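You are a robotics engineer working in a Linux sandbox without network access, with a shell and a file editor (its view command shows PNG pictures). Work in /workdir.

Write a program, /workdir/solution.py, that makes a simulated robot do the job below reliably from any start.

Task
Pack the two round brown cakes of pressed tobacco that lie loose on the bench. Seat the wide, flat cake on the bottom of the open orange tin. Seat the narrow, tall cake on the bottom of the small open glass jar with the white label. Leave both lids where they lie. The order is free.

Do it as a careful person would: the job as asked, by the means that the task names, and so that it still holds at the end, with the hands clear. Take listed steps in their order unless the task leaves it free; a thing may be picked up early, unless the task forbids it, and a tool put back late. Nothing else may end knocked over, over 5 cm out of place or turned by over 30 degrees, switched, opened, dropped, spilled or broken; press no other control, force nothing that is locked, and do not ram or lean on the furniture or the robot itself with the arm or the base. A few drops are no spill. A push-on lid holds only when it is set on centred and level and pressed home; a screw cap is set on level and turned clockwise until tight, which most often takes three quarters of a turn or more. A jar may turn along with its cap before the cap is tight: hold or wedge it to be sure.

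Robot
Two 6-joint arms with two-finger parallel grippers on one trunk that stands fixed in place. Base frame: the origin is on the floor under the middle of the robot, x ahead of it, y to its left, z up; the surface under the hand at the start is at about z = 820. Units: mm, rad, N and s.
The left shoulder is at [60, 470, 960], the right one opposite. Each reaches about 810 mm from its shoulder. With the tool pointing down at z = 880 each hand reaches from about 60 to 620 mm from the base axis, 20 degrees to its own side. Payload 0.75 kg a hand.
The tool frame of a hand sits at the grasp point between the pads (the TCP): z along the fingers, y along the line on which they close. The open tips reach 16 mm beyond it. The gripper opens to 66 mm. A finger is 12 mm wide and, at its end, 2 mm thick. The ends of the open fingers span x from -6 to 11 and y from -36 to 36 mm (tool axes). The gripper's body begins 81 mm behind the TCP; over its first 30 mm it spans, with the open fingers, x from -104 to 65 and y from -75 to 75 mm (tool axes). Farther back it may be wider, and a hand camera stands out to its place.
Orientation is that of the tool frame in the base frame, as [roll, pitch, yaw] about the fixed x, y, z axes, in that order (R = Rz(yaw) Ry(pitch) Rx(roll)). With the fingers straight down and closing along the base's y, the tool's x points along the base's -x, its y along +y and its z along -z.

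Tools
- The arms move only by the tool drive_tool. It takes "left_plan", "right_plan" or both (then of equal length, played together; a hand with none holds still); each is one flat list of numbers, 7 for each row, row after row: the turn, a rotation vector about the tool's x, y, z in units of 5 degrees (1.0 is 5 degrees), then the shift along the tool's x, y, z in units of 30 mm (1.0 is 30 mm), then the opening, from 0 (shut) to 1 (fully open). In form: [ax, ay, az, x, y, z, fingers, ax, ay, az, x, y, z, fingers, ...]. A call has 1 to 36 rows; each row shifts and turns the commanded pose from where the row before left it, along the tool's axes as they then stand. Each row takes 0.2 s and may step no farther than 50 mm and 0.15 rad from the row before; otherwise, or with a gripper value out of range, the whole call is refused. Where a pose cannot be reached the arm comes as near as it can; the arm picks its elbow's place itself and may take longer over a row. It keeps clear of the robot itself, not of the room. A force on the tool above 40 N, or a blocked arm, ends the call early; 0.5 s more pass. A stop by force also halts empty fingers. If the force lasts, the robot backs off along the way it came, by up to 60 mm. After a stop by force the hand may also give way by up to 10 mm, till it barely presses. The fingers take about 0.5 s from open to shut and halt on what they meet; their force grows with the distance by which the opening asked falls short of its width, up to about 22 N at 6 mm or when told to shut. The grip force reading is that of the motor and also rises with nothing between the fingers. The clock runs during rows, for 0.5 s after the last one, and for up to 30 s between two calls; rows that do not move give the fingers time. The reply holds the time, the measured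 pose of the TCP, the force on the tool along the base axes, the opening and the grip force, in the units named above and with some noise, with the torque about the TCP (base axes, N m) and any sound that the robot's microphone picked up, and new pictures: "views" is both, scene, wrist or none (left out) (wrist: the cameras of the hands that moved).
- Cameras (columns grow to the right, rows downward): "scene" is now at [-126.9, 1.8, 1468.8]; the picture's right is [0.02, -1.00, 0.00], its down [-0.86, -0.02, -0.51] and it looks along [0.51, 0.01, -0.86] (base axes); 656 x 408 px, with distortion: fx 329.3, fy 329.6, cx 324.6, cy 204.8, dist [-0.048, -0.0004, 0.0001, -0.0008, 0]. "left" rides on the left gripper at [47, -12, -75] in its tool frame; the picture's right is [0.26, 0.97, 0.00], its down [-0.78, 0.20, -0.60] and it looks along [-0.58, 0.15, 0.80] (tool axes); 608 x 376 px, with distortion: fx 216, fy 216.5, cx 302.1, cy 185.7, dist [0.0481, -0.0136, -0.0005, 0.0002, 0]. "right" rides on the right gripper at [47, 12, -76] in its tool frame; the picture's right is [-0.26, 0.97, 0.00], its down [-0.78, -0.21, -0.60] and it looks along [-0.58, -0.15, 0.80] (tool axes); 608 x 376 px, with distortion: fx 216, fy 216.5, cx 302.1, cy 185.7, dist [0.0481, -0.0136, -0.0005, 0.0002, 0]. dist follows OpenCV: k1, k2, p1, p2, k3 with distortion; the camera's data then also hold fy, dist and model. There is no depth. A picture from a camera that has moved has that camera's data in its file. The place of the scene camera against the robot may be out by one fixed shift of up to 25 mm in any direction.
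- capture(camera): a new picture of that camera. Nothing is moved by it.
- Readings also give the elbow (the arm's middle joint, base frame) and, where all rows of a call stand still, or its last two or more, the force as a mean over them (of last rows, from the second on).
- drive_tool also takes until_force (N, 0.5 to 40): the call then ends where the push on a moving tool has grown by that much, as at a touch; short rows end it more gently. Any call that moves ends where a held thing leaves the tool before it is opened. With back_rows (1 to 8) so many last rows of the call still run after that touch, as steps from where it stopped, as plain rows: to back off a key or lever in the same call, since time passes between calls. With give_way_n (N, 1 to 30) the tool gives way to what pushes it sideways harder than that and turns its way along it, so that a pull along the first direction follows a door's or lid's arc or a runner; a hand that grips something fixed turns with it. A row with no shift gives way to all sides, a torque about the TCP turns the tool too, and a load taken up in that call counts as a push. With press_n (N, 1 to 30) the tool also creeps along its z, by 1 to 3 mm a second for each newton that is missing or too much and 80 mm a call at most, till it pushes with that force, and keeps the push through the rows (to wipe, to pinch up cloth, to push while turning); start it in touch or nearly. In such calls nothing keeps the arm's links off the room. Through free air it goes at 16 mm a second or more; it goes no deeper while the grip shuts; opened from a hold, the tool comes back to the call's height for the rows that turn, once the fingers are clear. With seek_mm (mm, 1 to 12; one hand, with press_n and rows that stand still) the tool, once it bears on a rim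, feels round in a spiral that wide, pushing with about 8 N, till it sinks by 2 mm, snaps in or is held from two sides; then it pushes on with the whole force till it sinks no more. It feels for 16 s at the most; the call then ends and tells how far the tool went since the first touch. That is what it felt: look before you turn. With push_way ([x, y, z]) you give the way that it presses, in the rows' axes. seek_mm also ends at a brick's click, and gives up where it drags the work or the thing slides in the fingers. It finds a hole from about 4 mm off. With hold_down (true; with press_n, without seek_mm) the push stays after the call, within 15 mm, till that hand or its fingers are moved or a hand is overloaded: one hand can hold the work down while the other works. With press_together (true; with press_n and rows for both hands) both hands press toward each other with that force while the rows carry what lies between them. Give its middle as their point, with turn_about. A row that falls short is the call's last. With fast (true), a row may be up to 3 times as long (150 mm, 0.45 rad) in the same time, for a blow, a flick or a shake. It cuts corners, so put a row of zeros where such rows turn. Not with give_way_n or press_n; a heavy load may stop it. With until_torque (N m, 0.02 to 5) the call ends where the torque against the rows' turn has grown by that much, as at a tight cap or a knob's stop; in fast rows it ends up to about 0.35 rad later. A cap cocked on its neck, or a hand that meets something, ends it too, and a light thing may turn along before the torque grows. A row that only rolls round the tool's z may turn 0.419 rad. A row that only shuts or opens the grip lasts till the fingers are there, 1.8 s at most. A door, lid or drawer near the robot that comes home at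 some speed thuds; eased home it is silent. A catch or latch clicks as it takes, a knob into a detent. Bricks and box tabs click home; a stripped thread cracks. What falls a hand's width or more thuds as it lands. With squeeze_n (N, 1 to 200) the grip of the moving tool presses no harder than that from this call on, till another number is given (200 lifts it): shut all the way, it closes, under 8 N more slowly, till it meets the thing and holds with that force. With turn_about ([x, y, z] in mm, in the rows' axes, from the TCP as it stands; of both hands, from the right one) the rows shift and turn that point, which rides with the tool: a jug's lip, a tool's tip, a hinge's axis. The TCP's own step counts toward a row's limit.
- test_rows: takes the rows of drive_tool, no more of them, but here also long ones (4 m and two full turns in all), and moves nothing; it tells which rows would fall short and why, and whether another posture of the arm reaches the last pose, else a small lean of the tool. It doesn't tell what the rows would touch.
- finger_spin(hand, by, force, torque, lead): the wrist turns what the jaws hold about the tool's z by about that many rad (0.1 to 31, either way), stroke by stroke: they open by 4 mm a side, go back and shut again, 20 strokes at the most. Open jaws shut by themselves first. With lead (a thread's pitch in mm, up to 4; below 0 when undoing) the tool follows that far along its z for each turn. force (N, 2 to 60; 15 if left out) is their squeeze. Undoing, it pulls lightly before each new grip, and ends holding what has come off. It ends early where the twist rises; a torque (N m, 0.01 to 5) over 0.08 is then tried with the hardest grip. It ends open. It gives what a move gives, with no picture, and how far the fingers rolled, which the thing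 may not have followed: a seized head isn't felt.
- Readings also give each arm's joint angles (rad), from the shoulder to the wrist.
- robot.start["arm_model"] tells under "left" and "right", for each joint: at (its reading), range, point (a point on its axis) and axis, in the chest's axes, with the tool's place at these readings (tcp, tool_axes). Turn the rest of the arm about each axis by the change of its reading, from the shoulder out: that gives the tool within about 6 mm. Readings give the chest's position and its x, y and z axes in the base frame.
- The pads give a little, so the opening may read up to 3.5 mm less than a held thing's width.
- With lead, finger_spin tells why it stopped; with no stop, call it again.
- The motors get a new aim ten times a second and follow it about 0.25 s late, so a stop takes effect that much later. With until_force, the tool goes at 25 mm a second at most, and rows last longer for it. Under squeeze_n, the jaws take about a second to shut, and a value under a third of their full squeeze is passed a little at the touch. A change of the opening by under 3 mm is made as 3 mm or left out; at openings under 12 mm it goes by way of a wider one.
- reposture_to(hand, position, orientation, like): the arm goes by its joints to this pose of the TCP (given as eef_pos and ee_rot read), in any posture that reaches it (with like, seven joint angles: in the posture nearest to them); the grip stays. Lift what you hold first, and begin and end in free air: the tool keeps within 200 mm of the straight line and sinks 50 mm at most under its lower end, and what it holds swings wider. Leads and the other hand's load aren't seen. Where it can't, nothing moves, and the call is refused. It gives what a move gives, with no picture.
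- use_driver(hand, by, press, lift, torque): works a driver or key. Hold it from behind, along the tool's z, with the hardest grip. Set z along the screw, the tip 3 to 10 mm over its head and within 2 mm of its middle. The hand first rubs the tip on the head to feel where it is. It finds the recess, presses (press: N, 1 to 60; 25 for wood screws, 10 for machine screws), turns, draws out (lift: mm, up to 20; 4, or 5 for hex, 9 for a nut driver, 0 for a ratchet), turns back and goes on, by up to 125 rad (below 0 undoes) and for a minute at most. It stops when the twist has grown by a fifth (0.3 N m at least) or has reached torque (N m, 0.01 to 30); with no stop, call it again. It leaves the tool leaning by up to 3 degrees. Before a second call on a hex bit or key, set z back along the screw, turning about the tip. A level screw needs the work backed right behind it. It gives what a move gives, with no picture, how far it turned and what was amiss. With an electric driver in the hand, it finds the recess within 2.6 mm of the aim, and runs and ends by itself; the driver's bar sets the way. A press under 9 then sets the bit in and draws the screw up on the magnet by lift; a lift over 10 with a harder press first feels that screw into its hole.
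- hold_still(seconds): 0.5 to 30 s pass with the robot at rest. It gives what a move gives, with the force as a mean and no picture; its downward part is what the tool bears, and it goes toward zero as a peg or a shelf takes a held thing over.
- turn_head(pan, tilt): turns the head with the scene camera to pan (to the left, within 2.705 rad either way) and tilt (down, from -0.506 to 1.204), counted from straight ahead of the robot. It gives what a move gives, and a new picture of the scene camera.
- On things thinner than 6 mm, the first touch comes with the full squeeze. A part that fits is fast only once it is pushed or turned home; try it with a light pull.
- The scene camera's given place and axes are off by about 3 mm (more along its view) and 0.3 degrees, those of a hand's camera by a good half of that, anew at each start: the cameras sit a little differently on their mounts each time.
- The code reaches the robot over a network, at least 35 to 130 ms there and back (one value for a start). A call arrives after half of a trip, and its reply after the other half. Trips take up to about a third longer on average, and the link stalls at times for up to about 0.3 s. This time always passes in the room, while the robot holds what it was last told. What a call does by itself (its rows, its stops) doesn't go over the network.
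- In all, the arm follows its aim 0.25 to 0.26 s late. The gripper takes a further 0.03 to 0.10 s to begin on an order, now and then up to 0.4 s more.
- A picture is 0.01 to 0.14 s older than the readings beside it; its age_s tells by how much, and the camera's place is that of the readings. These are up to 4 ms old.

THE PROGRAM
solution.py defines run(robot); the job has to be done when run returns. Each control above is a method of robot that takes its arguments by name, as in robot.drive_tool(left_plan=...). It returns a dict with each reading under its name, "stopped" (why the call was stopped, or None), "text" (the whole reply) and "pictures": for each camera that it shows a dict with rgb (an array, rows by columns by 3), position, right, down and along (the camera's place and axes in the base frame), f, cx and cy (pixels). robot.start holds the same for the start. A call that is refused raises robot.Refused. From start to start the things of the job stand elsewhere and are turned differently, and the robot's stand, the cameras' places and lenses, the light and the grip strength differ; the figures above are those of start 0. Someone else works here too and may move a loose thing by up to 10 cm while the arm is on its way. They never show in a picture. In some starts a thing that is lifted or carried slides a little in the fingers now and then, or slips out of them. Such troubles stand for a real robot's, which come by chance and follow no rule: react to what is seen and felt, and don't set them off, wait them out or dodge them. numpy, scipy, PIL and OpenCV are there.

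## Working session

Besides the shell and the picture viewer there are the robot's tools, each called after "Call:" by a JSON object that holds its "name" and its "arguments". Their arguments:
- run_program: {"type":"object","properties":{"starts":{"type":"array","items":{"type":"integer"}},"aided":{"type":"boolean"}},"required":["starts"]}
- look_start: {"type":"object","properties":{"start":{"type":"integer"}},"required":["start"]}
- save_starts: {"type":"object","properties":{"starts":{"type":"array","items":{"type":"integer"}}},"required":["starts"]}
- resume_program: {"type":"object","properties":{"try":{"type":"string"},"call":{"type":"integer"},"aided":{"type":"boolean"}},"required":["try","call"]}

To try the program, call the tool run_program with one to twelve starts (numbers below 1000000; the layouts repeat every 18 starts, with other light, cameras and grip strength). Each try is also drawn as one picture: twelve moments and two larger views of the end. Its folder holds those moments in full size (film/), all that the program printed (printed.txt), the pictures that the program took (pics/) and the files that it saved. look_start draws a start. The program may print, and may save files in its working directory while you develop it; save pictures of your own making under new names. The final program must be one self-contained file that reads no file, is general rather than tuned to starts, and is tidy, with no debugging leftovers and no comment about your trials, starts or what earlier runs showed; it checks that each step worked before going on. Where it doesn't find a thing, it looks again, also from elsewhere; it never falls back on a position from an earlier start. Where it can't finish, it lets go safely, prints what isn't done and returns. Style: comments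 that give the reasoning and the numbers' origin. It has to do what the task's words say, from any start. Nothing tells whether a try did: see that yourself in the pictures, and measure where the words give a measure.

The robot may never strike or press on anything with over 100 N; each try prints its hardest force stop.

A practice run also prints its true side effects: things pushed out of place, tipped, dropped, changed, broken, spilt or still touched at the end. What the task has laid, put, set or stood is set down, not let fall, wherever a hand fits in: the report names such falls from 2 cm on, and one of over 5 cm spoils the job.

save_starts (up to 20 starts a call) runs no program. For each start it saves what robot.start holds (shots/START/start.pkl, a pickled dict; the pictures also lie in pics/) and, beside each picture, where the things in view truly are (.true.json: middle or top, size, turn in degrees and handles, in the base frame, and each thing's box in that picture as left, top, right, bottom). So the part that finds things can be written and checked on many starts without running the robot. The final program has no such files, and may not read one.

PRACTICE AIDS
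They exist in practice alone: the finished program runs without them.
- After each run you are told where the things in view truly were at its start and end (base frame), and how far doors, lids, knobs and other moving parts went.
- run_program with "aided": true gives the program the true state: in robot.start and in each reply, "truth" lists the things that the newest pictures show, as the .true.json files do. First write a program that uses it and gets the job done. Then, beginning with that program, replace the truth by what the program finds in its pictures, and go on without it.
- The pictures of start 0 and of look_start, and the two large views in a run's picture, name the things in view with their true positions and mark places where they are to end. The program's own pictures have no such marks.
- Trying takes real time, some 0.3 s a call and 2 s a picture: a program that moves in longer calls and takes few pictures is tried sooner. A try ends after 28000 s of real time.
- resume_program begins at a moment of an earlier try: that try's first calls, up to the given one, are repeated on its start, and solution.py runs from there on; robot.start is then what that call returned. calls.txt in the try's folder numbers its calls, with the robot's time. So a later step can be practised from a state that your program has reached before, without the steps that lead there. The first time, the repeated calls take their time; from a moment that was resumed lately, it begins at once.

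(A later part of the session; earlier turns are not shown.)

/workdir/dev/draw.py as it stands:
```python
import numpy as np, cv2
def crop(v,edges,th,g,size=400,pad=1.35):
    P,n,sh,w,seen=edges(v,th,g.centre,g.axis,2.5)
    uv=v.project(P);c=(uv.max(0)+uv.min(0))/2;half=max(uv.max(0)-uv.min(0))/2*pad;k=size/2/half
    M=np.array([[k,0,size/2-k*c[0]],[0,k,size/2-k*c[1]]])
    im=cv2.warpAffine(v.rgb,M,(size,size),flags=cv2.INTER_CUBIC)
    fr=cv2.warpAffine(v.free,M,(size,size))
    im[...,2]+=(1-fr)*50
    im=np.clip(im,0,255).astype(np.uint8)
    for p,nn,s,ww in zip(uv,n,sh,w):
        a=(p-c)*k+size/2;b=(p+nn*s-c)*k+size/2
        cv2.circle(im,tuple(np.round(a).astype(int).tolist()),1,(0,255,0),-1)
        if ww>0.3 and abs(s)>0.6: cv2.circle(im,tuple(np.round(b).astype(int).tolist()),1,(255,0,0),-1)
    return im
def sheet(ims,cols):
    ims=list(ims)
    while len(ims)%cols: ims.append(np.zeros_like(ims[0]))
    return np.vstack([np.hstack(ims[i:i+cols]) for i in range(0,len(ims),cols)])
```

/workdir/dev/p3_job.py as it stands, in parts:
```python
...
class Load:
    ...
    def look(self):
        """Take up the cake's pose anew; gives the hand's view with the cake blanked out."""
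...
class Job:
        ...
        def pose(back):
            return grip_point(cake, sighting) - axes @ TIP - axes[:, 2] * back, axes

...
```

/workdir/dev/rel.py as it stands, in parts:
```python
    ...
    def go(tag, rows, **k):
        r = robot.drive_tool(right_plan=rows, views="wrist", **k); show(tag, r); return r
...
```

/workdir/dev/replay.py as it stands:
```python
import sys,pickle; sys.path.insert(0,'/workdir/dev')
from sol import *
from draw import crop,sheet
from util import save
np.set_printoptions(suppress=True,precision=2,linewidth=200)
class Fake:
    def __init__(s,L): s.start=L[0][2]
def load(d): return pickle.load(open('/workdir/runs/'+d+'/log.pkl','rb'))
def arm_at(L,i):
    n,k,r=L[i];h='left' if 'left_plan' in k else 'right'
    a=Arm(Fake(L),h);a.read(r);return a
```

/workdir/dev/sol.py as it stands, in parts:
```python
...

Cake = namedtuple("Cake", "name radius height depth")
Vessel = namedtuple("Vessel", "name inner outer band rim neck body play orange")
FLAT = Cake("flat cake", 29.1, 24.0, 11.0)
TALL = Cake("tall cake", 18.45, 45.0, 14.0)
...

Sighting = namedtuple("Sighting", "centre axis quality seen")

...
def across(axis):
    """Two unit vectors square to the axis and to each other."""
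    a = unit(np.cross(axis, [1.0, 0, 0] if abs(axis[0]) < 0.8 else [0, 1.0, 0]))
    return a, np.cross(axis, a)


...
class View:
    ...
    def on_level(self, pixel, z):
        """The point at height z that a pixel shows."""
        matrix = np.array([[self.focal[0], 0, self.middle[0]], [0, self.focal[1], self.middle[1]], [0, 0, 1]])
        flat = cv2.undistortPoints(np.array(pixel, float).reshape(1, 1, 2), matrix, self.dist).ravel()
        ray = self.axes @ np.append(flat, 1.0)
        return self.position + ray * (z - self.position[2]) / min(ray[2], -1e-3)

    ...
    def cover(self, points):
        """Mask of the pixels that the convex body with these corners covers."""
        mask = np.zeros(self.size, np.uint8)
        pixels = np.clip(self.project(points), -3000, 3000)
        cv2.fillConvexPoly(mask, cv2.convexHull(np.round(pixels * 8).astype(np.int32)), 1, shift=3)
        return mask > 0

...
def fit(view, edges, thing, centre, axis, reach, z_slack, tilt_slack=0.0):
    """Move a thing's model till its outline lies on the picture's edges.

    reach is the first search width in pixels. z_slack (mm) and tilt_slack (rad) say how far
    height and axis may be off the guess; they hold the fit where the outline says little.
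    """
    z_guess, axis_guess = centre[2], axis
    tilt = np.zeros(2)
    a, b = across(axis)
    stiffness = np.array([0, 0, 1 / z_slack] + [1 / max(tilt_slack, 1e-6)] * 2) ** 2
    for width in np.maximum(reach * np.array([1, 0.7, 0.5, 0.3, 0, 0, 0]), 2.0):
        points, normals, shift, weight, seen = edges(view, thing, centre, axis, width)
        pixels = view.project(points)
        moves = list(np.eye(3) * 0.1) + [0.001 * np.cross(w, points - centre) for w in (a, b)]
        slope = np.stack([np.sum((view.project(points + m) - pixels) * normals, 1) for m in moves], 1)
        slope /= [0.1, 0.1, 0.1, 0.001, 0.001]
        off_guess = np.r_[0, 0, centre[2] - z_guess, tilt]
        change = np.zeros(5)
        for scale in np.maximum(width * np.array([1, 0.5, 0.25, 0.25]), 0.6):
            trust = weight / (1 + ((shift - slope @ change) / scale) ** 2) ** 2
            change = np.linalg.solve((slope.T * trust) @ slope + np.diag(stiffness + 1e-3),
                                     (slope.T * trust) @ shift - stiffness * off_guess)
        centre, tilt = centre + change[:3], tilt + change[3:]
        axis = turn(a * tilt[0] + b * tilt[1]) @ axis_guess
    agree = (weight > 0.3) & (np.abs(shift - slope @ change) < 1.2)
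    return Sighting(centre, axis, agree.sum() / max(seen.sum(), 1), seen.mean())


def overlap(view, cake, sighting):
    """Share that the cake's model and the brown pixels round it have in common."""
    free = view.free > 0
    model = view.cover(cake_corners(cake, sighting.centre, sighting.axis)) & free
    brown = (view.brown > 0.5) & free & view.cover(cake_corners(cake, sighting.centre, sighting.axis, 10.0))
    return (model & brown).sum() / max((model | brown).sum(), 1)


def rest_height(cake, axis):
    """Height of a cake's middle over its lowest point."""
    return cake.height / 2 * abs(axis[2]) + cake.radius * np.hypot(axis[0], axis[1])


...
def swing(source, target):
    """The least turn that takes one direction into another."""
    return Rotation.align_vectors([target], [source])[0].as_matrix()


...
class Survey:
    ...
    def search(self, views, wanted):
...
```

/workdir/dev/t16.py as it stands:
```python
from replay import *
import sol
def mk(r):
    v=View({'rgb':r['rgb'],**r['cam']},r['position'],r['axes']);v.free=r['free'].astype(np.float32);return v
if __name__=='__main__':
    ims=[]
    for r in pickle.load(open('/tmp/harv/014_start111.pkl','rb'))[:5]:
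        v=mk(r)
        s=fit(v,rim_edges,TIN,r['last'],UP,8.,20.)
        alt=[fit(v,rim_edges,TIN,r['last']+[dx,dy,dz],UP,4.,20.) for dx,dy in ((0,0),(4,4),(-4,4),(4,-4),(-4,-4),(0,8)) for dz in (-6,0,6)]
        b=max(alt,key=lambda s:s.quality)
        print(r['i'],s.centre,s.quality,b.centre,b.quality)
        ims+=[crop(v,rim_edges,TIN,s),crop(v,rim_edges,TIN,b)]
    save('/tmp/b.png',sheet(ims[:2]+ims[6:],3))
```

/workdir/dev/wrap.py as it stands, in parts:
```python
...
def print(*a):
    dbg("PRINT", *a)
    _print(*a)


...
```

```bash
cd /workdir; cat dev/wrap.py; cat dev/mischief.py; cat dev/peers.py; ls dev; cat runs/013_start106/notes.txt 2>/dev/null | tail -40; ls runs/013_start106
```

```text
_run = run
_notes = []
_cur = [None]


def dbg(*a):
    with np.printoptions(suppress=True, precision=2, linewidth=250):
        _notes.append(f"{len(_cur[0].log) - 1 if _cur[0] else 0:3d} " + " ".join(f"{x:.2f}" if isinstance(x, (float, np.floating)) else str(x) for x in a))


def true(arm, cake, vessel):
    T = {(round(t["size"][0]), round(t["size"][2])): t for t in arm.reply.get("truth", []) if "centre" in t and "size" in t}
    c, v = T.get((60, 24) if cake is FLAT else (38, 45)), T.get((92, 83) if vessel is TIN else (66, 88))
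    if c and v:
        return f"TRUE miss {np.subtract(c['centre'], v['centre'])[:2]} gap {c['centre'][2] - cake.height / 2 - vessel.rim - vessel.neck} tilt {c['tilt']}"
    return ""


_print = print


def print(*a):
    dbg("PRINT", *a)
    _print(*a)


class _Log:
    def __init__(self, robot):
        self._r, self.start, self.Refused, self.log = robot, robot.start, robot.Refused, [("start", {}, robot.start)]

    def __getattr__(self, name):
        f = getattr(self._r, name)

        def call(**k):
            r = f(**k)
            self.log.append((name, k, r))
            return r
        return call


def run(robot):
    import pickle
    r = _cur[0] = _Log(robot)
    try:
        _run(r)
    finally:
        pickle.dump(r.log, open("log.pkl", "wb"))
        open("notes.txt", "w").write("\n".join(_notes) + "\n")


_put_in = Job.put_in
_done = set()


def _tip_out(self, vessel, guess):
    load, arm = self.load, self.load.arm
    if load.cake in _done or load.cake.name[:4] not in WHICH:
        return _put_in(self, vessel, guess)
    _done.add(load.cake)
    rng = np.random.default_rng(int(abs(arm.position[0] * 10)))
    a = rng.uniform(0, 2 * np.pi)
    R = turn(np.array([np.cos(a), np.sin(a), 0]) * np.radians(ANGLE))
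    c = load.centre
    arm.send(c + R @ (arm.aim - c) - UP * 20, R @ arm.aim_axes, 20.0)
    arm.set_grip(66)
    self.load = None
    raise Setback("test: tipped out")


Job.put_in = _tip_out
from replay import *
import glob,re
def peers(pattern):
    for d in sorted(glob.glob('/workdir/runs/'+pattern)):
        name=d.split('/')[-1]
        try: lines=open(d+'/notes.txt').read().split('\n')
        except: continue
        idx=sorted({int(l.split()[0]) for l in lines if ' peer ' in l})
        L=load(name)
        for i in idx:
            a=arm_at(L,i);v=a.view()
            ray=a.position+a.axes@(a.camera+160*unit(np.array([-0.25,0,1])))
            ar=(ray[0]-80,ray[0]+80,ray[1]-80,ray[1]+80)
            c=[(s.quality*st,ves,s) for ves in (TIN,JAR) for st,s,o in find_vessels(v,ves,10.,ar) if length(level(s.centre-ray))<30]
            if not c: print('none',name,i);continue
            _,ves,s=max(c,key=lambda x:x[0])
            yield name,i,a,v,ves,s
if __name__=='__main__':
    ims=[]
    for name,i,a,v,ves,s in peers(sys.argv[1]):
        p=v.project(s.centre).astype(int)
        pad=lambda im:cv2.copyMakeBorder(im,100,100,100,100,cv2.BORDER_CONSTANT)[p[1]+25:p[1]+175,p[0]+25:p[0]+175]
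        A=pad((255*(v.rgb/255)**0.7).astype(np.uint8));B=pad((v.brown[...,None]*np.ones(3)*255).astype(np.uint8))
        im=np.hstack([A,B]).copy()
        cv2.putText(im,f'{name[2:]} {i}',(152,12),0,.4,(0,255,0),1);ims.append(im)
    print(len(ims))
    cv2.imwrite('/tmp/b.png',sheet(ims,5)[...,::-1])
build.sh
draw.py
exp2.py
harvest.py
mbuild.sh
mischief.py
p1_old.py
p1_vision.py
p2_arm.py
p2_old.py
p3_job.py
p3_old.py
peers.py
pics.py
rel.py
replay.py
show.py
sol.py
t1.py
t10.py
t11.py
t12.py
t13.py
t14.py
t15.py
t16.py
t17.py
t2.py
t3.py
t4.py
t5.py
t6.py
t7.py
t8.py
t9.py
util.py
wrap.py
 22 peer 160.00 0.60 [-4.61 -3.58  2.2 ] TRUE miss [-1. -5.] gap -79.0 tilt 0
 26 survey {'tin': [386.0, 46.0, 903.0], 'jar': [286.0, 252.0, 893.0], 'tall cake': [268.0, 414.0, 842.0]}
 27 tips [-0.47 -2.   -0.38] 0.93
 27 hover [(0.91, 'tall cake', array([ -6.21, -10.42,   0.67]), array([0.03, 0.04, 1.  ]))]
 27 grasp 25 lean 0.00 spin 0.00
 28 near [ -0.98  -2.37 -85.25] [-0.    0.01] 1.00
 29 near [ -0.68  -0.82 -59.89] [-0.01  0.  ] 1.00
 30 near [  0.96   0.89 -34.26] [-0.38  0.02] 1.00
 31 near [ -0.44  -0.19 -17.22] [-0.65 -0.17] 1.00
 32 near [-1.37 -1.25 -0.01] [-1.   -0.18] 0.97
 33 held [ 3.48 -0.3  23.73] [ 1.31 -0.98] 1.00 36.80
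 33 held [ 3.48 -0.31 23.73] [ 0.03 -0.  ] 1.00 36.80
 34 held [ 3.36 -0.33 23.76] [ 0.72 -0.15] 0.99 36.80
 35 held [ 3.23 -0.25 27.49] [0.27 0.18] 1.00 36.80
 35 mouth [301.61 238.48 895.78] [-0.87  2.79  2.48] 0.92 0.50
 35 over  22.03 54.51 [-1.2   0.08] -0.53 False tilt [-0.08 -0.39] TRUE miss [-1.  0.] gap 23.5 tilt 1
 36 held [ 3.26 -0.26 27.45] [0.24 0.14] 0.99 36.80
 36 mouth [301.73 238.79 896.39] [0.11 0.31 0.61] 1.00 0.56
 36 over  19.22 51.62 [ 2.93 -1.46] -5.35 False tilt [-0.39  0.38] TRUE miss [ 3. -2.] gap 20.5 tilt 1
 37 held [ 3.26 -0.27 27.41] [0.21 0.23] 0.99 36.80
 37 mouth [301.98 238.38 895.82] [ 0.25 -0.41 -0.57] 0.92 0.54
 37 over  15.65 48.04 [0.55 0.23] -4.18 False tilt [-0.16  0.16] TRUE miss [1. 0.] gap 16.5 tilt 1
 38 held [ 3.21 -0.27 27.5 ] [0.21 0.33] 0.99 36.80
 38 mouth [301.79 238.62 896.83] [-0.19  0.24  1.01] 0.90 0.52
 38 over  4.57 37.07 [-0.15  0.16] -5.85 False tilt [ 0.08 -0.08] TRUE miss [0. 0.] gap 6.5 tilt 1
 39 held [ 3.24 -0.27 27.46] [0.17 0.22] 0.99 36.80
 39 mouth [301.93 238.97 897.23] [0.15 0.36 0.4 ] 0.94 0.54
 39 over in -5.93 26.57 [ 0.51 -1.21] -5.32 False tilt [ 0.08 -0.07] TRUE miss [ 0. -1.] gap -3.5 tilt 1
 40 held [ 3.14 -0.26 27.62] [0.02 0.2 ] 1.00 36.80
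 40 mouth [302.47 239.07 897.57] [0.54 0.1  0.34] 0.92 0.50
 40 over in -19.67 12.82 [0.15 0.51] -5.91 False tilt [-0.08 -0.09] TRUE miss [0. 0.] gap -17.5 tilt 1
 41 held [ 3.43 -0.25 27.12] [0.65 0.2 ] 0.97 36.80
 41 mouth [302.3  239.13 896.93] [-0.17  0.06 -0.64] 0.91 0.49
 41 over in -27.34 5.14 [0.26 0.09] -5.43 False tilt [0.03 0.21] TRUE miss [0. 0.] gap -25.5 tilt 1
 42 held [ 3.3  -0.27 27.32] [ 0.44 -0.03] 0.87 36.80
 42 mouth [302.73 239.16 896.46] [ 0.43  0.03 -0.47] 0.90 0.32
 42 over in -32.65 -0.17 [-0.5   0.77] -4.78 False tilt [ 0.28 -0.02] TRUE miss [0. 1.] gap -31.5 tilt 0
 43 released 44.00
 45 mouth [306.71 237.81 896.8 ] [ 3.98 -1.35  0.34] 0.94 1.00
 45 peer 0.00 0.96 [-4.88  0.84 -1.23] TRUE miss [-5.  1.] gap -84.5 tilt 0
calls.txt
film
film.png
log.pkl
notes.txt
pics
printed.txt
solution.py
```

```bash
cd /workdir; mkdir -p dev/bak1; cp dev/p1_vision.py dev/p2_arm.py dev/p3_job.py dev/bak1/
cat > dev/p1_vision.py <<'EOF'
"""Pack two cakes of pressed tobacco: the flat one into the tin, the tall one into the jar.

For each cake:
1. The head camera finds the cake (a brown cylinder) and its vessel (a pale ring).
2. A hand closes in on the cake and takes it lightly by its upper edge.
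3. The cake is lined up with the mouth and lowered into it till the fingertips are just over
   the lip. There it is let go: the fingers are wedges that do not fit in beside it.
4. The hand's camera looks into the vessel to see that the cake lies flat on the bottom.

The arms' readings are off by more than the room in the mouths, so each fine step is steered by
the hand's camera, which has fingers, cake and mouth in one picture. When a check fails, what is
held is put down and the cake is taken up again from a fresh look.

Units are mm and rad; places are in the base frame unless said otherwise.
"""

from collections import namedtuple
from itertools import islice, product

import cv2
import numpy as np
from scipy.spatial.transform import Rotation

# ------------------------------------------------------------------------------------ the things

BENCH = 820.0                         # height of the bench top, as given with the robot
AREA = (190.0, 600.0, -520.0, 540.0)  # x and y span of the bench top that the hands can reach
UP = np.array([0.0, 0.0, 1.0])

# The cakes measure 60 x 24 and 38 x 45 mm; being faceted, their mean radius is a little less.
# depth: how far the fingertips reach down the side. About a pad's width holds the cake, and a
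# hold no deeper than that lets the most of it into the mouth before it has to be let go.
Cake = namedtuple("Cake", "name radius height depth")
FLAT = Cake("flat cake", 29.1, 24.0, 11.0)
TALL = Cake("tall cake", 18.45, 45.0, 14.0)

# The tin measures 92 x 83 mm and the jar 66 x 88 mm. What shows best of each is a pale ring:
# the tin's bare lip, and the collar under the jar's clear neck.
# inner, outer, band: the ring's radii and height; rim: z of its top; neck: the lip's height
# over it; body: the vessel's radius; play: how far off the middle the cake may go in, which is
# about half of the room round it; orange: whether the wall is.
Vessel = namedtuple("Vessel", "name inner outer band rim neck body play orange")
TIN = Vessel("tin", 38.3, 40.3, 0.5, BENCH + 83, 0.0, 46.0, 2.5, True)
JAR = Vessel("jar", 24.6, 27.6, 3.0, BENCH + 74, 14.0, 33.0, 1.3, False)
FLOOR = BENCH + 4                     # the vessels' bottoms are 4 mm thick

# A model fitted to a picture. seen: the share of its outline that nothing hides; quality: the
# share of that which lies on an edge in the picture.
Sighting = namedtuple("Sighting", "centre axis quality seen")

# -------------------------------------------------------------------------------------- geometry


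def unit(vectors):
    return vectors / np.linalg.norm(vectors, axis=-1, keepdims=True)


def length(vector):
    return float(np.linalg.norm(vector))


def level(vector):
    return vector * [1, 1, 0]


def turn(vector):
    return Rotation.from_rotvec(vector).as_matrix()


def about_z(angle):
    return turn(UP * angle)


def swing(source, target):
    """The least turn that takes one direction into another."""
    return Rotation.align_vectors([target], [source])[0].as_matrix()


def across(axis):
    """Two unit vectors square to the axis and to each other."""
    a = unit(np.cross(axis, [1.0, 0, 0] if abs(axis[0]) < 0.8 else [0, 1.0, 0]))
    return a, np.cross(axis, a)


def circle(centre, axis, radius, count=72):
    a, b = across(axis)
    angle = np.linspace(0, 2 * np.pi, count, endpoint=False)[:, None]
    return centre + radius * (np.cos(angle) * a + np.sin(angle) * b)


def level_grid(area, z, step):
    x, y = np.meshgrid(np.arange(area[0], area[1], step), np.arange(area[2], area[3], step), indexing="ij")
    return np.stack([x, y, np.full(x.shape, z)], -1)


def ramp(value, low, high):
    """A soft threshold: 0 at low, 1 at high."""
    return np.clip((value - low) / (high - low), 0, 1)


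def cake_corners(cake, centre, axis, margin=0.0):
    """Points round both ends of the cake; its bevelled edges take 1.2 mm off each end."""
    half = axis * (cake.height / 2 - 1.2 + margin)
    return np.vstack([circle(centre + half, axis, cake.radius + margin),
                      circle(centre - half, axis, cake.radius + margin)])


def rest_height(cake, axis):
    """Height of a cake's middle over its lowest point."""
    return cake.height / 2 * abs(axis[2]) + cake.radius * np.hypot(axis[0], axis[1])


def finger_bodies(opening):
    """Corners (tool frame) of two wedges that enclose the fingers with a small margin."""
    # At the tips and 68 mm behind them: z, the span along x, and the finger's thickness.
    sections = ((18.0, -3.2, 8.4, 3.0), (-50.0, -15.0, 27.0, 34.0))
    return [np.array([[x, side * (opening / 2 + y), z] for z, far, near, thick in sections
                      for x in (far, near) for y in (-0.5, thick)]) for side in (-1, 1)]


# ---------------------------------------------------------------------------------------- seeing


def camera_axes(picture):
    """The camera's right, down and along as columns, squared up after their rounding."""
    u, _, v = np.linalg.svd(np.array([picture["right"], picture["down"], picture["along"]], float).T)
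    return u @ v


class View:
    """A picture with its camera's pose, its colour classes, and the parts that nothing hides."""

    def __init__(self, picture, position=None, axes=None, fingers=()):
        self.rgb = picture["rgb"].astype(np.float32)
        self.size = self.rgb.shape[:2]
        self.focal = np.array([picture["f"], picture.get("fy", picture["f"])])
        self.middle = np.array([picture["cx"], picture["cy"]])
        self.dist = np.array(picture.get("dist", np.zeros(5)), float)
        self.position = np.array(picture["position"], float) if position is None else position
        self.axes = camera_axes(picture) if axes is None else axes
        self.free = np.ones(self.size, np.float32)
        for finger in fingers:
            self.hide(finger)
        self.rate_colours()

    def project(self, points):
        """Pixels of these points, by OpenCV's lens model."""
        local = (points - self.position) @ self.axes
        depth = np.maximum(local[..., 2], 1.0)
        x, y = local[..., 0] / depth, local[..., 1] / depth
        k1, k2, p1, p2, k3 = self.dist
        r2 = np.minimum(x * x + y * y, 3.2)   # the model holds only out to the picture's corners
        gain = 1 + r2 * (k1 + r2 * (k2 + r2 * k3))
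        bent = np.stack([x * gain + 2 * p1 * x * y + p2 * (r2 + 2 * x * x),
                         y * gain + 2 * p2 * x * y + p1 * (r2 + 2 * y * y)], -1)
        return bent * self.focal + self.middle

    def on_level(self, pixel, z):
        """The point at height z that a pixel shows."""
        matrix = np.array([[self.focal[0], 0, self.middle[0]], [0, self.focal[1], self.middle[1]], [0, 0, 1]])
        flat = cv2.undistortPoints(np.array(pixel, float).reshape(1, 1, 2), matrix, self.dist).ravel()
        ray = self.axes @ np.append(flat, 1.0)
        return self.position + ray * (z - self.position[2]) / min(ray[2], -1e-3)

    def sample(self, image, pixels):
        """The image's values at these pixels; 0 outside of it."""
        grid = pixels.astype(np.float32).reshape(pixels.shape[0], -1, 2)
        values = cv2.remap(image, grid[..., 0], grid[..., 1], cv2.INTER_LINEAR)
        return values.reshape(pixels.shape[:-1] + image.shape[2:])

    def cover(self, points):
        """Mask of the pixels that the convex body with these corners covers."""
        mask = np.zeros(self.size, np.uint8)
        pixels = np.clip(self.project(points), -3000, 3000)
        cv2.fillConvexPoly(mask, cv2.convexHull(np.round(pixels * 8).astype(np.int32)), 1, shift=3)
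        return mask > 0

    def hide(self, points):
        self.free[self.cover(points)] = 0

    def rate_colours(self):
        """Light and colour cast vary, so colours are taken as log ratios to the bench's wood."""
        soft = cv2.GaussianBlur(self.rgb, (0, 0), 0.8) + 4   # +4 calms the grain in dark places
        pixels = self.project(level_grid(AREA, BENCH, 6.0))
        colours = self.sample(soft, pixels)[self.sample(self.free, pixels) > 0.99]
        # Wood is warm and light: redder than grey things, less red than the cakes and the tin.
        wood = colours[(colours[:, 0] > 1.2 * colours[:, 2]) & (colours[:, 0] < 1.45 * colours[:, 1])
                       & (colours[:, 0] > colours[:, 1]) & (colours[:, 0] > 60)]
        ratio = np.log(soft / np.median(wood if len(wood) > 20 else soft.reshape(-1, 3), axis=0))
        red = ratio[..., 0] - ratio[..., 1]
        # Tobacco is darker and somewhat redder than wood; shadows are darker but keep wood's hue.
        self.brown = (ramp(red, 0.06, 0.16) * ramp(ratio[..., 0], -0.05, -0.2)
                      * ramp(red, 0.6, 0.5)).astype(np.float32)
        self.orange = (ramp(red, 0.2, 0.3) * ramp(ratio[..., 0], -0.7, -0.4)).astype(np.float32)
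        self.wood = ((np.abs(red) < 0.09) & (np.abs(ratio[..., 2] - ratio[..., 0]) < 0.2)).astype(np.float32)
        # Wood, tobacco and orange paint all lack blue, so the pale rings stand out best in it.
        self.blue = (self.rgb[..., 2] / np.median(soft[..., 2] / np.exp(ratio[..., 2]))).astype(np.float32)


def peak(score, offsets):
    """Place (to a fraction of a step, by a parabola) and height of each row's highest value."""
    best = np.clip(np.argmax(score, 1), 1, score.shape[1] - 2)
    rows = np.arange(len(score))
    before, top, after = score[rows, best - 1], score[rows, best], score[rows, best + 1]
    fine = np.clip(0.5 * (before - after) / np.minimum(before - 2 * top + after, -1e-9), -1, 1)
    return offsets[best] + fine * (offsets[1] - offsets[0]), top


def outward(pixels):
    """Outward normals of a closed outline."""
    along = np.roll(pixels, -1, 0) - np.roll(pixels, 1, 0)
    normals = unit(np.stack([along[:, 1], -along[:, 0]], 1))
    return normals * np.sign(np.sum(normals * (pixels - pixels.mean(0))))


# Each of the three edge finders below searches across a model's outline, by up to `reach` pixels.
# It gives the outline's points, their normals in the picture, how far along each normal the edge
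# lies, how clear that edge is (0 at the level of the grain, up to 1), and which points are in view.


def cake_edges(view, cake, centre, axis, reach):
    """A cake's edge is a step in colour with brown inside of it and none outside."""
    corners = cake_corners(cake, centre, axis)
    hull = cv2.convexHull(view.project(corners).astype(np.float32), returnPoints=False).ravel()
    loop = corners[np.append(hull, hull[0])]
    way = np.append(0, np.cumsum(np.linalg.norm(np.diff(view.project(loop), axis=0), axis=1)))
    points = np.stack([np.interp(np.linspace(0, way[-1], 96, endpoint=False), way, c) for c in loop.T], 1)
    pixels = view.project(points)
    normals = outward(pixels)
    offsets = np.arange(-reach, reach + 0.1, 0.5)

    def at(image, extra):
        return view.sample(image, pixels[:, None] + normals[:, None] * (offsets + extra)[:, None])

    step = np.linalg.norm(at(view.rgb, 0.9) - at(view.rgb, -0.9), axis=-1)
    shift, height = peak(step * at(view.brown, -3.0) * (1 - at(view.brown, 2.5)), offsets)
    ends = np.array([-2.0, 3.0])
    seen = view.sample(view.free, pixels[:, None] + normals[:, None] * ends[:, None]).min(1) > 0.99
    return points, normals, shift, ramp(height, 4, 16) * seen, seen


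def rim_edges(view, vessel, centre, axis, reach):
    """A vessel's ring is a rise in blue and a fall, as far apart as the ring looks wide."""
    def ring(radius, depth):
        return view.project(circle(centre - axis * depth, axis, radius, 96))

    points = circle(centre - axis * vessel.band / 2, axis, (vessel.inner + vessel.outer) / 2, 96)
    pixels = view.project(points)
    normals = outward(pixels)
    inner, outer = ([np.sum((ring(radius, depth) - pixels) * normals, 1) for depth in (0, vessel.band)]
                    for radius in (vessel.inner, vessel.outer))
    inner, outer = np.minimum(np.min(inner, 0), -1.0), np.maximum(np.max(outer, 0), 1.0)
    offsets = np.arange(-reach, reach + 0.1, 0.5)

    def at(extra):
        return view.sample(view.blue, pixels[:, None] + normals[:, None] * (offsets + extra[:, None])[..., None])

    rise, fall = at(inner + 1) - at(inner - 1), at(outer - 1) - at(outer + 1)
    shift, height = peak(np.sqrt(np.maximum(rise, 0) * np.maximum(fall, 0)), offsets)
    ends = np.stack([inner - 2, outer + 2], 1)
    seen = view.sample(view.free, pixels[:, None] + normals[:, None] * ends[..., None]).min(1) > 0.99
    return points, normals, shift, ramp(height, 0.04, 0.16) * seen, seen


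def finger_edges(view, opening, centre, _axis, reach):
    """A finger's edge (tool frame) is a step from black to anything lighter."""
    points, normals = [], []
    for side in (-1, 1):
        # The corners of the finger's end, and the slopes of the two edges that run back from them.
        near = centre + [7.6, side * (opening / 2 + 0.5), 17.2]
        far = near - [10.0, 0, 0]
        lines = ((near, far - near, np.linspace(0.2, 0.8, 10)),
                 (near + [0, side * 2.25, 0], np.array([0.21, side * 0.41, -1]), np.linspace(3, 25, 12)),
                 (far, np.array([-0.18, 0, -1]), np.linspace(3, 25, 12)))
        inside = view.project(centre + [2.6, side * (opening / 2 + 3), 0])
        for start, way, steps in lines:
            line = start + steps[:, None] * way
            pixels = view.project(line)
            along = unit(view.project(line + 0.1 * way) - pixels)
            normal = np.stack([along[:, 1], -along[:, 0]], 1)
            points.append(line)
            normals.append(normal * np.sign(np.sum(normal * (pixels - inside))))
    points, normals = np.vstack(points), np.vstack(normals)
    pixels, grey = view.project(points), view.rgb.mean(-1)
    offsets = np.arange(-reach, reach + 0.1, 0.5)

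    def at(extra):
        return view.sample(grey, pixels[:, None] + normals[:, None] * (offsets + extra)[:, None])

    shift, height = peak((at(0.9) - at(-0.9)) * ramp(at(-2.5), 95, 75), offsets)
    return points, normals, shift, ramp(height, 10, 30), np.ones(len(points), bool)


def fit(view, edges, thing, centre, axis, reach, z_slack, tilt_slack=0.0):
    """Move a thing's model till its outline lies on the picture's edges.

    The sizes are known, so one picture gives the distance too. reach is the first search width
    in pixels. z_slack (mm) and tilt_slack (rad) say how far height and axis may be off the
    guess; they hold the fit where the outline says little.
    """
    z_guess, axis_guess = centre[2], axis
    tilt = np.zeros(2)
    a, b = across(axis)
    stiffness = np.array([0, 0, 1 / z_slack] + [1 / max(tilt_slack, 1e-6)] * 2) ** 2
    for width in np.maximum(reach * np.array([1, 0.7, 0.5, 0.3, 0, 0, 0]), 2.0):
        points, normals, shift, weight, seen = edges(view, thing, centre, axis, width)
        pixels = view.project(points)
        moves = list(np.eye(3) * 0.1) + [0.001 * np.cross(w, points - centre) for w in (a, b)]
        slope = np.stack([np.sum((view.project(points + m) - pixels) * normals, 1) for m in moves], 1)
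        slope /= [0.1, 0.1, 0.1, 0.001, 0.001]
        off_guess = np.r_[0, 0, centre[2] - z_guess, tilt]
        change = np.zeros(5)
        # Least squares, weighted anew each time so that edges of other things drop out.
        for scale in np.maximum(width * np.array([1, 0.5, 0.25, 0.25]), 0.6):
            trust = weight / (1 + ((shift - slope @ change) / scale) ** 2) ** 2
            change = np.linalg.solve((slope.T * trust) @ slope + np.diag(stiffness + 1e-3),
                                     (slope.T * trust) @ shift - stiffness * off_guess)
        centre, tilt = centre + change[:3], tilt + change[3:]
        axis = turn(a * tilt[0] + b * tilt[1]) @ axis_guess
    agree = (weight > 0.3) & (np.abs(shift - slope @ change) < 1.2)   # about the blur, in pixels
    return Sighting(centre, axis, agree.sum() / max(seen.sum(), 1), seen.mean())


def overlap(view, cake, sighting):
    """Share that the cake's model and the brown pixels round it have in common."""
    free = view.free > 0
    model = view.cover(cake_corners(cake, sighting.centre, sighting.axis)) & free
    brown = (view.brown > 0.5) & free & view.cover(cake_corners(cake, sighting.centre, sighting.axis, 10.0))
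    return (model & brown).sum() / max((model | brown).sum(), 1)


def find_cakes(view, z_slack, tilt_slack=0.0, floor=BENCH):
    """Each brown patch with the cake that explains it best, as (score, cake, sighting), best first."""
    mask = cv2.morphologyEx(((view.brown > 0.5) * view.free).astype(np.uint8), cv2.MORPH_OPEN, np.ones((3, 3)))
    _, _, stats, middles = cv2.connectedComponentsWithStats(mask)
    lying = [about_z(angle)[:, 0] for angle in np.arange(0, np.pi, np.pi / 6)]   # a dropped cake may tip over
    found = []
    for area, middle in zip(stats[1:, cv2.CC_STAT_AREA], middles[1:]):
        guesses = []
        for cake, axis in product((FLAT, TALL), [UP] + lying):
            centre = view.on_level(middle, floor + rest_height(cake, axis))
            if area < 40 or not (AREA[0] < centre[0] < AREA[1] and AREA[2] < centre[1] < AREA[3]):
                continue
            expected = view.cover(cake_corners(cake, centre, axis)).sum()
            if 0.5 * expected < area < 1.5 * expected:
                sighting = fit(view, cake_edges, cake, centre, axis, 0.25 * np.sqrt(expected), z_slack,
                               tilt_slack if axis is UP else 0.15)
                score = overlap(view, cake, sighting) * sighting.quality
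                guesses.append((score if axis is UP else score - 0.05, cake, sighting))   # standing wins a tie
        if guesses:
            found.append(max(guesses, key=lambda guess: guess[0]))
    return sorted(found, key=lambda guess: -guess[0])


def find_rings(view, vessel, z_slack, area=AREA):
    """Up to four pale rings of this vessel's size, as (strength, sighting).

    The picture is laid out flat at the rim's height, where the ring is a circle of known radius.
    """
    step = 1.5   # about a pixel of the head camera
    grid = level_grid(area, vessel.rim, step)
    pixels = view.project(grid)
    from_above = cv2.GaussianBlur(view.sample(view.blue, pixels), (0, 0), 0.6)
    ridges = cv2.morphologyEx(from_above, cv2.MORPH_TOPHAT, cv2.getStructuringElement(cv2.MORPH_ELLIPSE, (7, 7)))
    ridges = (ramp(ridges, 0.05, 0.3) * view.sample(view.free, pixels)).astype(np.float32)
    distance = step * np.hypot(*np.mgrid[-38:39, -38:39])
    spread = z_slack / (view.position[2] - vessel.rim)   # an error in height shows as one in size
    score = np.zeros_like(ridges)
    for scale in (1 - spread, 1, 1 + spread):
        off = np.abs(distance - scale * (vessel.inner + vessel.outer) / 2)
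        on, beside = off < 1.6, (off > 4) & (off < 8)    # clutter is as pale beside the circle as on it
        score = np.maximum(score, cv2.filter2D(ridges, -1, on / on.sum() - beside / beside.sum(),
                                               borderType=cv2.BORDER_CONSTANT))
    found = []
    for _ in range(4):
        i, j = np.unravel_index(np.argmax(score), score.shape)
        strength = score[i, j]
        if strength < 0.12:
            break
        score[max(i - 8, 0):i + 9, max(j - 8, 0):j + 9] = 0
        reach = 5.0 * view.focal[0] / length(grid[i, j] - view.position)   # 5 mm, in pixels
        found.append((strength, fit(view, rim_edges, vessel, grid[i, j], UP, reach, z_slack)))
    return found


def has_orange_wall(view, vessel, mouth):
    """Whether orange shows below a mouth; from above, little of the wall is in view."""
    wall = view.cover(np.vstack([circle(mouth - UP * depth, UP, vessel.outer + 5) for depth in (15, 80)]))
    wall &= ~view.cover(circle(mouth, UP, vessel.outer)) & (view.free > 0)
    return wall.any() and view.orange[wall].mean() > 0.05


def find_mouth(view, vessel):
    """The middle of the best ring that has this vessel's size and wall, or None."""
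    found = [(strength * ring.quality, ring.centre) for strength, ring in find_rings(view, vessel, 3.0)
             if ring.quality > 0.5 and ring.seen > 0.3 and has_orange_wall(view, vessel, ring.centre) == vessel.orange]
    score, centre = max(found, key=lambda ring: ring[0], default=(0, None))
    return centre if score > 0.12 else None


def follow_mouth(view, vessel, last):
    """The mouth's middle if it lies within 35 mm of this place (the cameras may differ by that), or None."""
    def merit(ring):
        return ring.quality * min(ring.seen, 0.4)   # a held cake leaves less than half of the ring in view

    best = fit(view, rim_edges, vessel, last, UP, 6.0, 20.0)
    if merit(best) < 0.33:
        # Glass has more pale lines than the collar, so the fit is begun from all round.
        around = (last[0] - 90, last[0] + 90, last[1] - 90, last[1] + 90)
        guesses = [last, *circle(last, UP, 6.0, 6), *circle(last, UP, 12.0, 10),
                   *(ring.centre for _, ring in find_rings(view, vessel, 10.0, around))]
        best = max([best] + [fit(view, rim_edges, vessel, guess, UP, 4.0, 20.0) for guess in guesses], key=merit)
    dbg("mouth", best.centre, best.centre - last, best.quality, best.seen)  # DBG
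    good = best.quality > 0.55 and best.seen > 0.25 and length(best.centre - last) < 35
    return best.centre if good else None
EOF
cat > dev/p2_arm.py <<'EOF'


# ---------------------------------------------------------------------------------------- moving

TIP = np.array([2.6, 0.0, 16.0])   # the middle between the fingers' ends, in the tool frame
OPEN = 66.0                        # the gripper's full opening
DOWN = np.diag([-1.0, 1.0, -1.0])  # the tool's axes with the fingers straight down


class Setback(Exception):
    """A step did not work out; the cake is taken up again from a fresh look."""


class DeadEnd(Setback):
    """A setback that trying again at once would not mend."""


def tool_axes(heading, lean):
    """Fingers down, turned about the vertical by heading, their tips leaning forward by lean."""
    return about_z(heading) @ turn([0, -lean, 0]) @ DOWN


class Arm:
    """One arm with its hand's camera.

    aim, aim_axes: the commanded pose, from which the rows of a plan are counted.
    position, read_axes: the pose that the motors report; the soft joints leave it off the aim.
    axes: the hand's true orientation, which is a few degrees off the reported one.
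    """

    def __init__(self, robot, side):
        self.robot, self.side = robot, side
        model = robot.start["arm_model"][side]
        joints = np.array(model["point"])
        self.shoulder = joints[1] + robot.start["chest position"]
        self.span = length(joints[3] - joints[1]) + length(joints[5] - joints[3])   # shoulder to wrist, stretched
        self.hand = length(np.array(model["tcp"]) - joints[5])                      # wrist to TCP
        self.skew = np.eye(3)
        self.grip = OPEN
        self.read(robot.start)
        self.aim, self.aim_axes = self.position, self.read_axes
        picture = robot.start["pictures"][side]
        self.camera = self.read_axes.T @ (picture["position"] - self.position)
        self.camera_axes = self.read_axes.T @ camera_axes(picture)
        self.tips_found = False

    def read(self, reply):
        self.reply = reply
        self.position = np.array(reply[self.side + "_eef_pos"], float)
        self.read_axes = Rotation.from_euler("xyz", reply[self.side + "_ee_rot"]).as_matrix()
        self.opening = reply[self.side + "_grip_width"]

    def bearing(self, point):
        """The direction of a point from the shoulder, seen from above."""
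        return np.arctan2(point[1] - self.shoulder[1], point[0] - self.shoulder[0])

    def skew_at(self, point):
        """The turn from reported to true axes. It arises in the arm, so it swings round with the arm."""
        waist = about_z(self.bearing(point))
        return waist @ self.skew @ waist.T

    @property
    def axes(self):
        return self.skew_at(self.position) @ self.read_axes

    @property
    def tips(self):
        return self.position + self.axes @ TIP

    @property
    def is_leaning_on_something(self):
        """In free air the hand hangs below its aim; only something under it keeps it well above."""
        return self.position[2] - self.aim[2] > 22

    def could_be_vertical(self, axis):
        """The readings are mostly off by up to 6 degrees; half as much again is allowed for."""
        return (self.skew_at(self.position).T @ axis)[2] > np.cos(np.radians(9))

    def learn_vertical(self, sighting):
        """Take a standing thing's axis as the vertical; gives the sighting as it is then."""
        fix, waist = swing(sighting.axis, UP), about_z(self.bearing(self.position))
        self.skew = waist.T @ fix @ waist @ self.skew
        return sighting._replace(centre=self.position + fix @ (sighting.centre - self.position), axis=UP)

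    def spare_reach(self, position, axes):
        """How far the arm is from being stretched out at this pose."""
        return self.span - length(position - self.hand * axes[:, 2] - self.shoulder)

    def send(self, aim, aim_axes, step, look=False, wait=1, **options):
        """Drive straight to a new aim in rows of up to `step` mm, then stand for `wait` rows."""
        shift = aim - self.aim
        twist = Rotation.from_matrix(self.aim_axes.T @ aim_axes).as_rotvec()
        # A call takes 36 rows of up to 0.15 rad, in units of 5 degrees and 30 mm.
        count = int(np.clip(np.ceil(max(length(shift) / step, length(twist) / 0.12)), 1, 36 - wait))
        plan = []
        for i in range(count):
            axes = self.aim_axes @ turn(twist * i / count)
            plan += [*(twist / count / np.radians(5)), *(axes.T @ shift / count / 30), self.grip / OPEN]
        plan += [0, 0, 0, 0, 0, 0, self.grip / OPEN] * wait
        if look:
            options["views"] = "wrist"
        self.read(self.robot.drive_tool(**{self.side + "_plan": [float(v) for v in plan]}, **options))
        self.aim, self.aim_axes = aim, aim_axes
        if self.reply["stopped"]:
            self.aim, self.aim_axes = self.position, self.read_axes
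            raise Setback(f"the {self.side} arm was stopped: {self.reply['stopped']}")

    def spin(self, position, axes):
        """The hand's turn about the vertical, counted from facing away from the shoulder."""
        return (np.arctan2(-axes[0, 1], axes[1, 1]) - self.bearing(position) + np.pi) % (2 * np.pi) - np.pi

    def travel(self, position, axes, step=30.0, **options):
        """A long move through free air, to true axes."""
        roll = self.spin(position, axes) - self.spin(self.aim, self.aim_axes)
        if abs(roll) > 2:   # in two halves, since the shorter way round may pass the wrist's stop
            half = about_z((roll + self.bearing(position) - self.bearing(self.aim)) / 2)
            self.send((self.aim + position) / 2, half @ self.aim_axes, step, wait=0)
        self.send(position, self.skew_at(position).T @ axes, step, **options)

    def creep(self, position, axes, step=12.0, **options):
        """A short, exact move: the new aim leads by as much as the hand now lags."""
        sideways = about_z(self.bearing(position))[:, 1]
        lag = self.aim - self.position
        wanted = (position - self.position) @ sideways
        if abs(wanted) > 0.5:
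            # Friction holds the first joint till its aim leads by some 3 mrad the way it is to go.
            play = 0.003 * length(level(position - self.shoulder))
            lag = lag + sideways * (np.sign(wanted) * max(play, np.sign(wanted) * lag @ sideways) - lag @ sideways)
        aim_axes = self.skew_at(position).T @ axes @ self.read_axes.T @ self.aim_axes
        self.send(position + lag, aim_axes, step, **options)

    def rise(self, height, **options):
        """Straight up till the fingertips are at this height."""
        if self.tips[2] < height:
            self.send(self.aim + UP * (height - self.tips[2]), self.aim_axes, 20.0, **options)

    def set_grip(self, opening, **options):
        """Open or shut the fingers; the still rows give them their second to get there."""
        self.grip = float(np.clip(opening, 0, OPEN))
        self.send(self.aim, self.aim_axes, 1.0, wait=3, **options)

    def picture(self):
        if self.side not in self.reply.get("pictures", {}):
            self.reply = {**self.reply, "pictures": self.robot.capture(camera=self.side)["pictures"]}
        return self.reply["pictures"][self.side]

    def view(self):
        """What the hand's camera shows now, with the fingers blanked out."""
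        axes = self.axes
        return View(self.picture(), self.position + axes @ self.camera, axes @ self.camera_axes,
                    [self.position + body @ axes.T for body in finger_bodies(self.opening)])

    def find_fingertips(self):
        """The camera sits up to a few mm off its given place; where it shows the fingers tells how."""
        view = View(self.picture(), self.camera, self.camera_axes)
        tips = fit(view, finger_edges, self.opening, np.zeros(3), UP, 8.0, 3.0)
        dbg("tips", tips.centre, tips.quality)  # DBG
        if tips.quality > 0.6 and length(tips.centre) < 7:
            self.camera, self.tips_found = self.camera - tips.centre, True
EOF
```

```text
(no output)
```

```bash
cd /workdir; cat dev/replay.py; cat dev/t17.py; grep -h " over in" runs/013*/notes.txt runs/014*/notes.txt | awk '{print $1,$4,$5,$6,$7,$8,$9}' | head -90 | column -c 200
```

```text
import sys,pickle; sys.path.insert(0,'/workdir/dev')
from sol import *
from draw import crop,sheet
from util import save
np.set_printoptions(suppress=True,precision=2,linewidth=200)
class Fake:
    def __init__(s,L): s.start=L[0][2]
def load(d): return pickle.load(open('/workdir/runs/'+d+'/log.pkl','rb'))
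def arm_at(L,i):
    n,k,r=L[i];h='left' if 'left_plan' in k else 'right'
    a=Arm(Fake(L),h);a.read(r);return a
from t16 import *
import glob,time
import p1_vision as V
last=[None]
V.dbg=lambda *a:last.__setitem__(0,a)
n=0;T=0;qs=[]
for f in sorted(glob.glob('/tmp/harv/*.pkl')):
    for r in pickle.load(open(f,'rb')):
        v=mk(r);ves=V.TIN if r['vessel']=='tin' else V.JAR
        t=time.time();m=V.follow_mouth(v,ves,r['last']);T+=time.time()-t;n+=1
        _,c,d,q,seen=last[0];qs.append(q)
        if m is None or r['result'] is None or length(m-r['result'])>1.2 or q<0.7: print(f[10:-4],r['i'],ves.name,'old',None if r['result'] is None else r['result']-r['last'],'new',d,round(q,2),round(seen,2))
print(n,T/n,np.percentile(qs,[1,5,25,50]))bash: column: command not found
```

```bash
cd /workdir; python3 - <<'EOF'
import glob,re,numpy as np
rows=[]
for f in sorted(glob.glob('runs/01[34]*/notes.txt')):
    prev=None
    for l in open(f):
        if ' mouth ' in l: prev=l.split(']')[-1].split()
        m=re.search(r'over in (\S+) (\S+) \[([^\]]*)\]',l)
        if m:
            miss=np.linalg.norm([float(x) for x in m.group(3).split()])
            rows.append((float(m.group(1)),float(m.group(2)),miss,float(prev[0]),float(prev[1]),f[5:17]))
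rows.sort(key=lambda r:-r[2])
for r in rows[:10]: print([round(x,2) if isinstance(x,float) else x for x in r])
print(len(rows)); rows.sort(key=lambda r:r[4])
for r in rows[:6]: print([round(x,2) if isinstance(x,float) else x for x in r])
rows.sort(key=lambda r:r[3])
for r in rows[:6]: print([round(x,2) if isinstance(x,float) else x for x in r])
EOF
```

```text
[-13.76, -3.14, np.float64(3.03), 0.81, 0.49, '013_start104']
[-5.2, 9.1, np.float64(2.43), 0.83, 0.44, '014_start109']
[-29.0, 0.49, np.float64(2.37), 0.76, 0.26, '013_start105']
[-26.82, 0.4, np.float64(2.3), 0.9, 0.3, '014_start108']
[-25.52, 3.92, np.float64(2.18), 0.83, 0.3, '013_start105']
[-9.64, -1.21, np.float64(2.14), 0.97, 0.42, '014_start111']
[-17.36, 11.15, np.float64(2.13), 0.94, 0.53, '013_start103']
[-6.87, 3.7, np.float64(2.13), 1.0, 0.45, '013_start104']
[-19.82, 9.63, np.float64(2.08), 0.85, 0.54, '013_start105']
[-5.38, 24.08, np.float64(1.96), 0.92, 0.54, '013_start105']
73
[-29.0, 0.49, np.float64(2.37), 0.76, 0.26, '013_start105']
[-32.77, -2.55, np.float64(1.65), 0.88, 0.26, '014_start110']
[-26.82, 0.4, np.float64(2.3), 0.9, 0.3, '014_start108']
[-25.52, 3.92, np.float64(2.18), 0.83, 0.3, '013_start105']
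[-32.65, -0.17, np.float64(0.92), 0.9, 0.32, '013_start106']
[-28.91, 0.63, np.float64(0.57), 0.83, 0.38, '013_start105']
[-16.97, 10.26, np.float64(0.29), 0.57, 0.49, '014_start108']
[-23.04, 4.18, np.float64(0.75), 0.67, 0.48, '014_start108']
[-18.7, 0.95, np.float64(1.0), 0.69, 0.78, '013_start103']
[-15.51, 1.09, np.float64(0.31), 0.73, 0.47, '013_start103']
[-29.0, 0.49, np.float64(2.37), 0.76, 0.26, '013_start105']
[-5.0, 22.23, np.float64(0.17), 0.76, 0.52, '014_start108']
```

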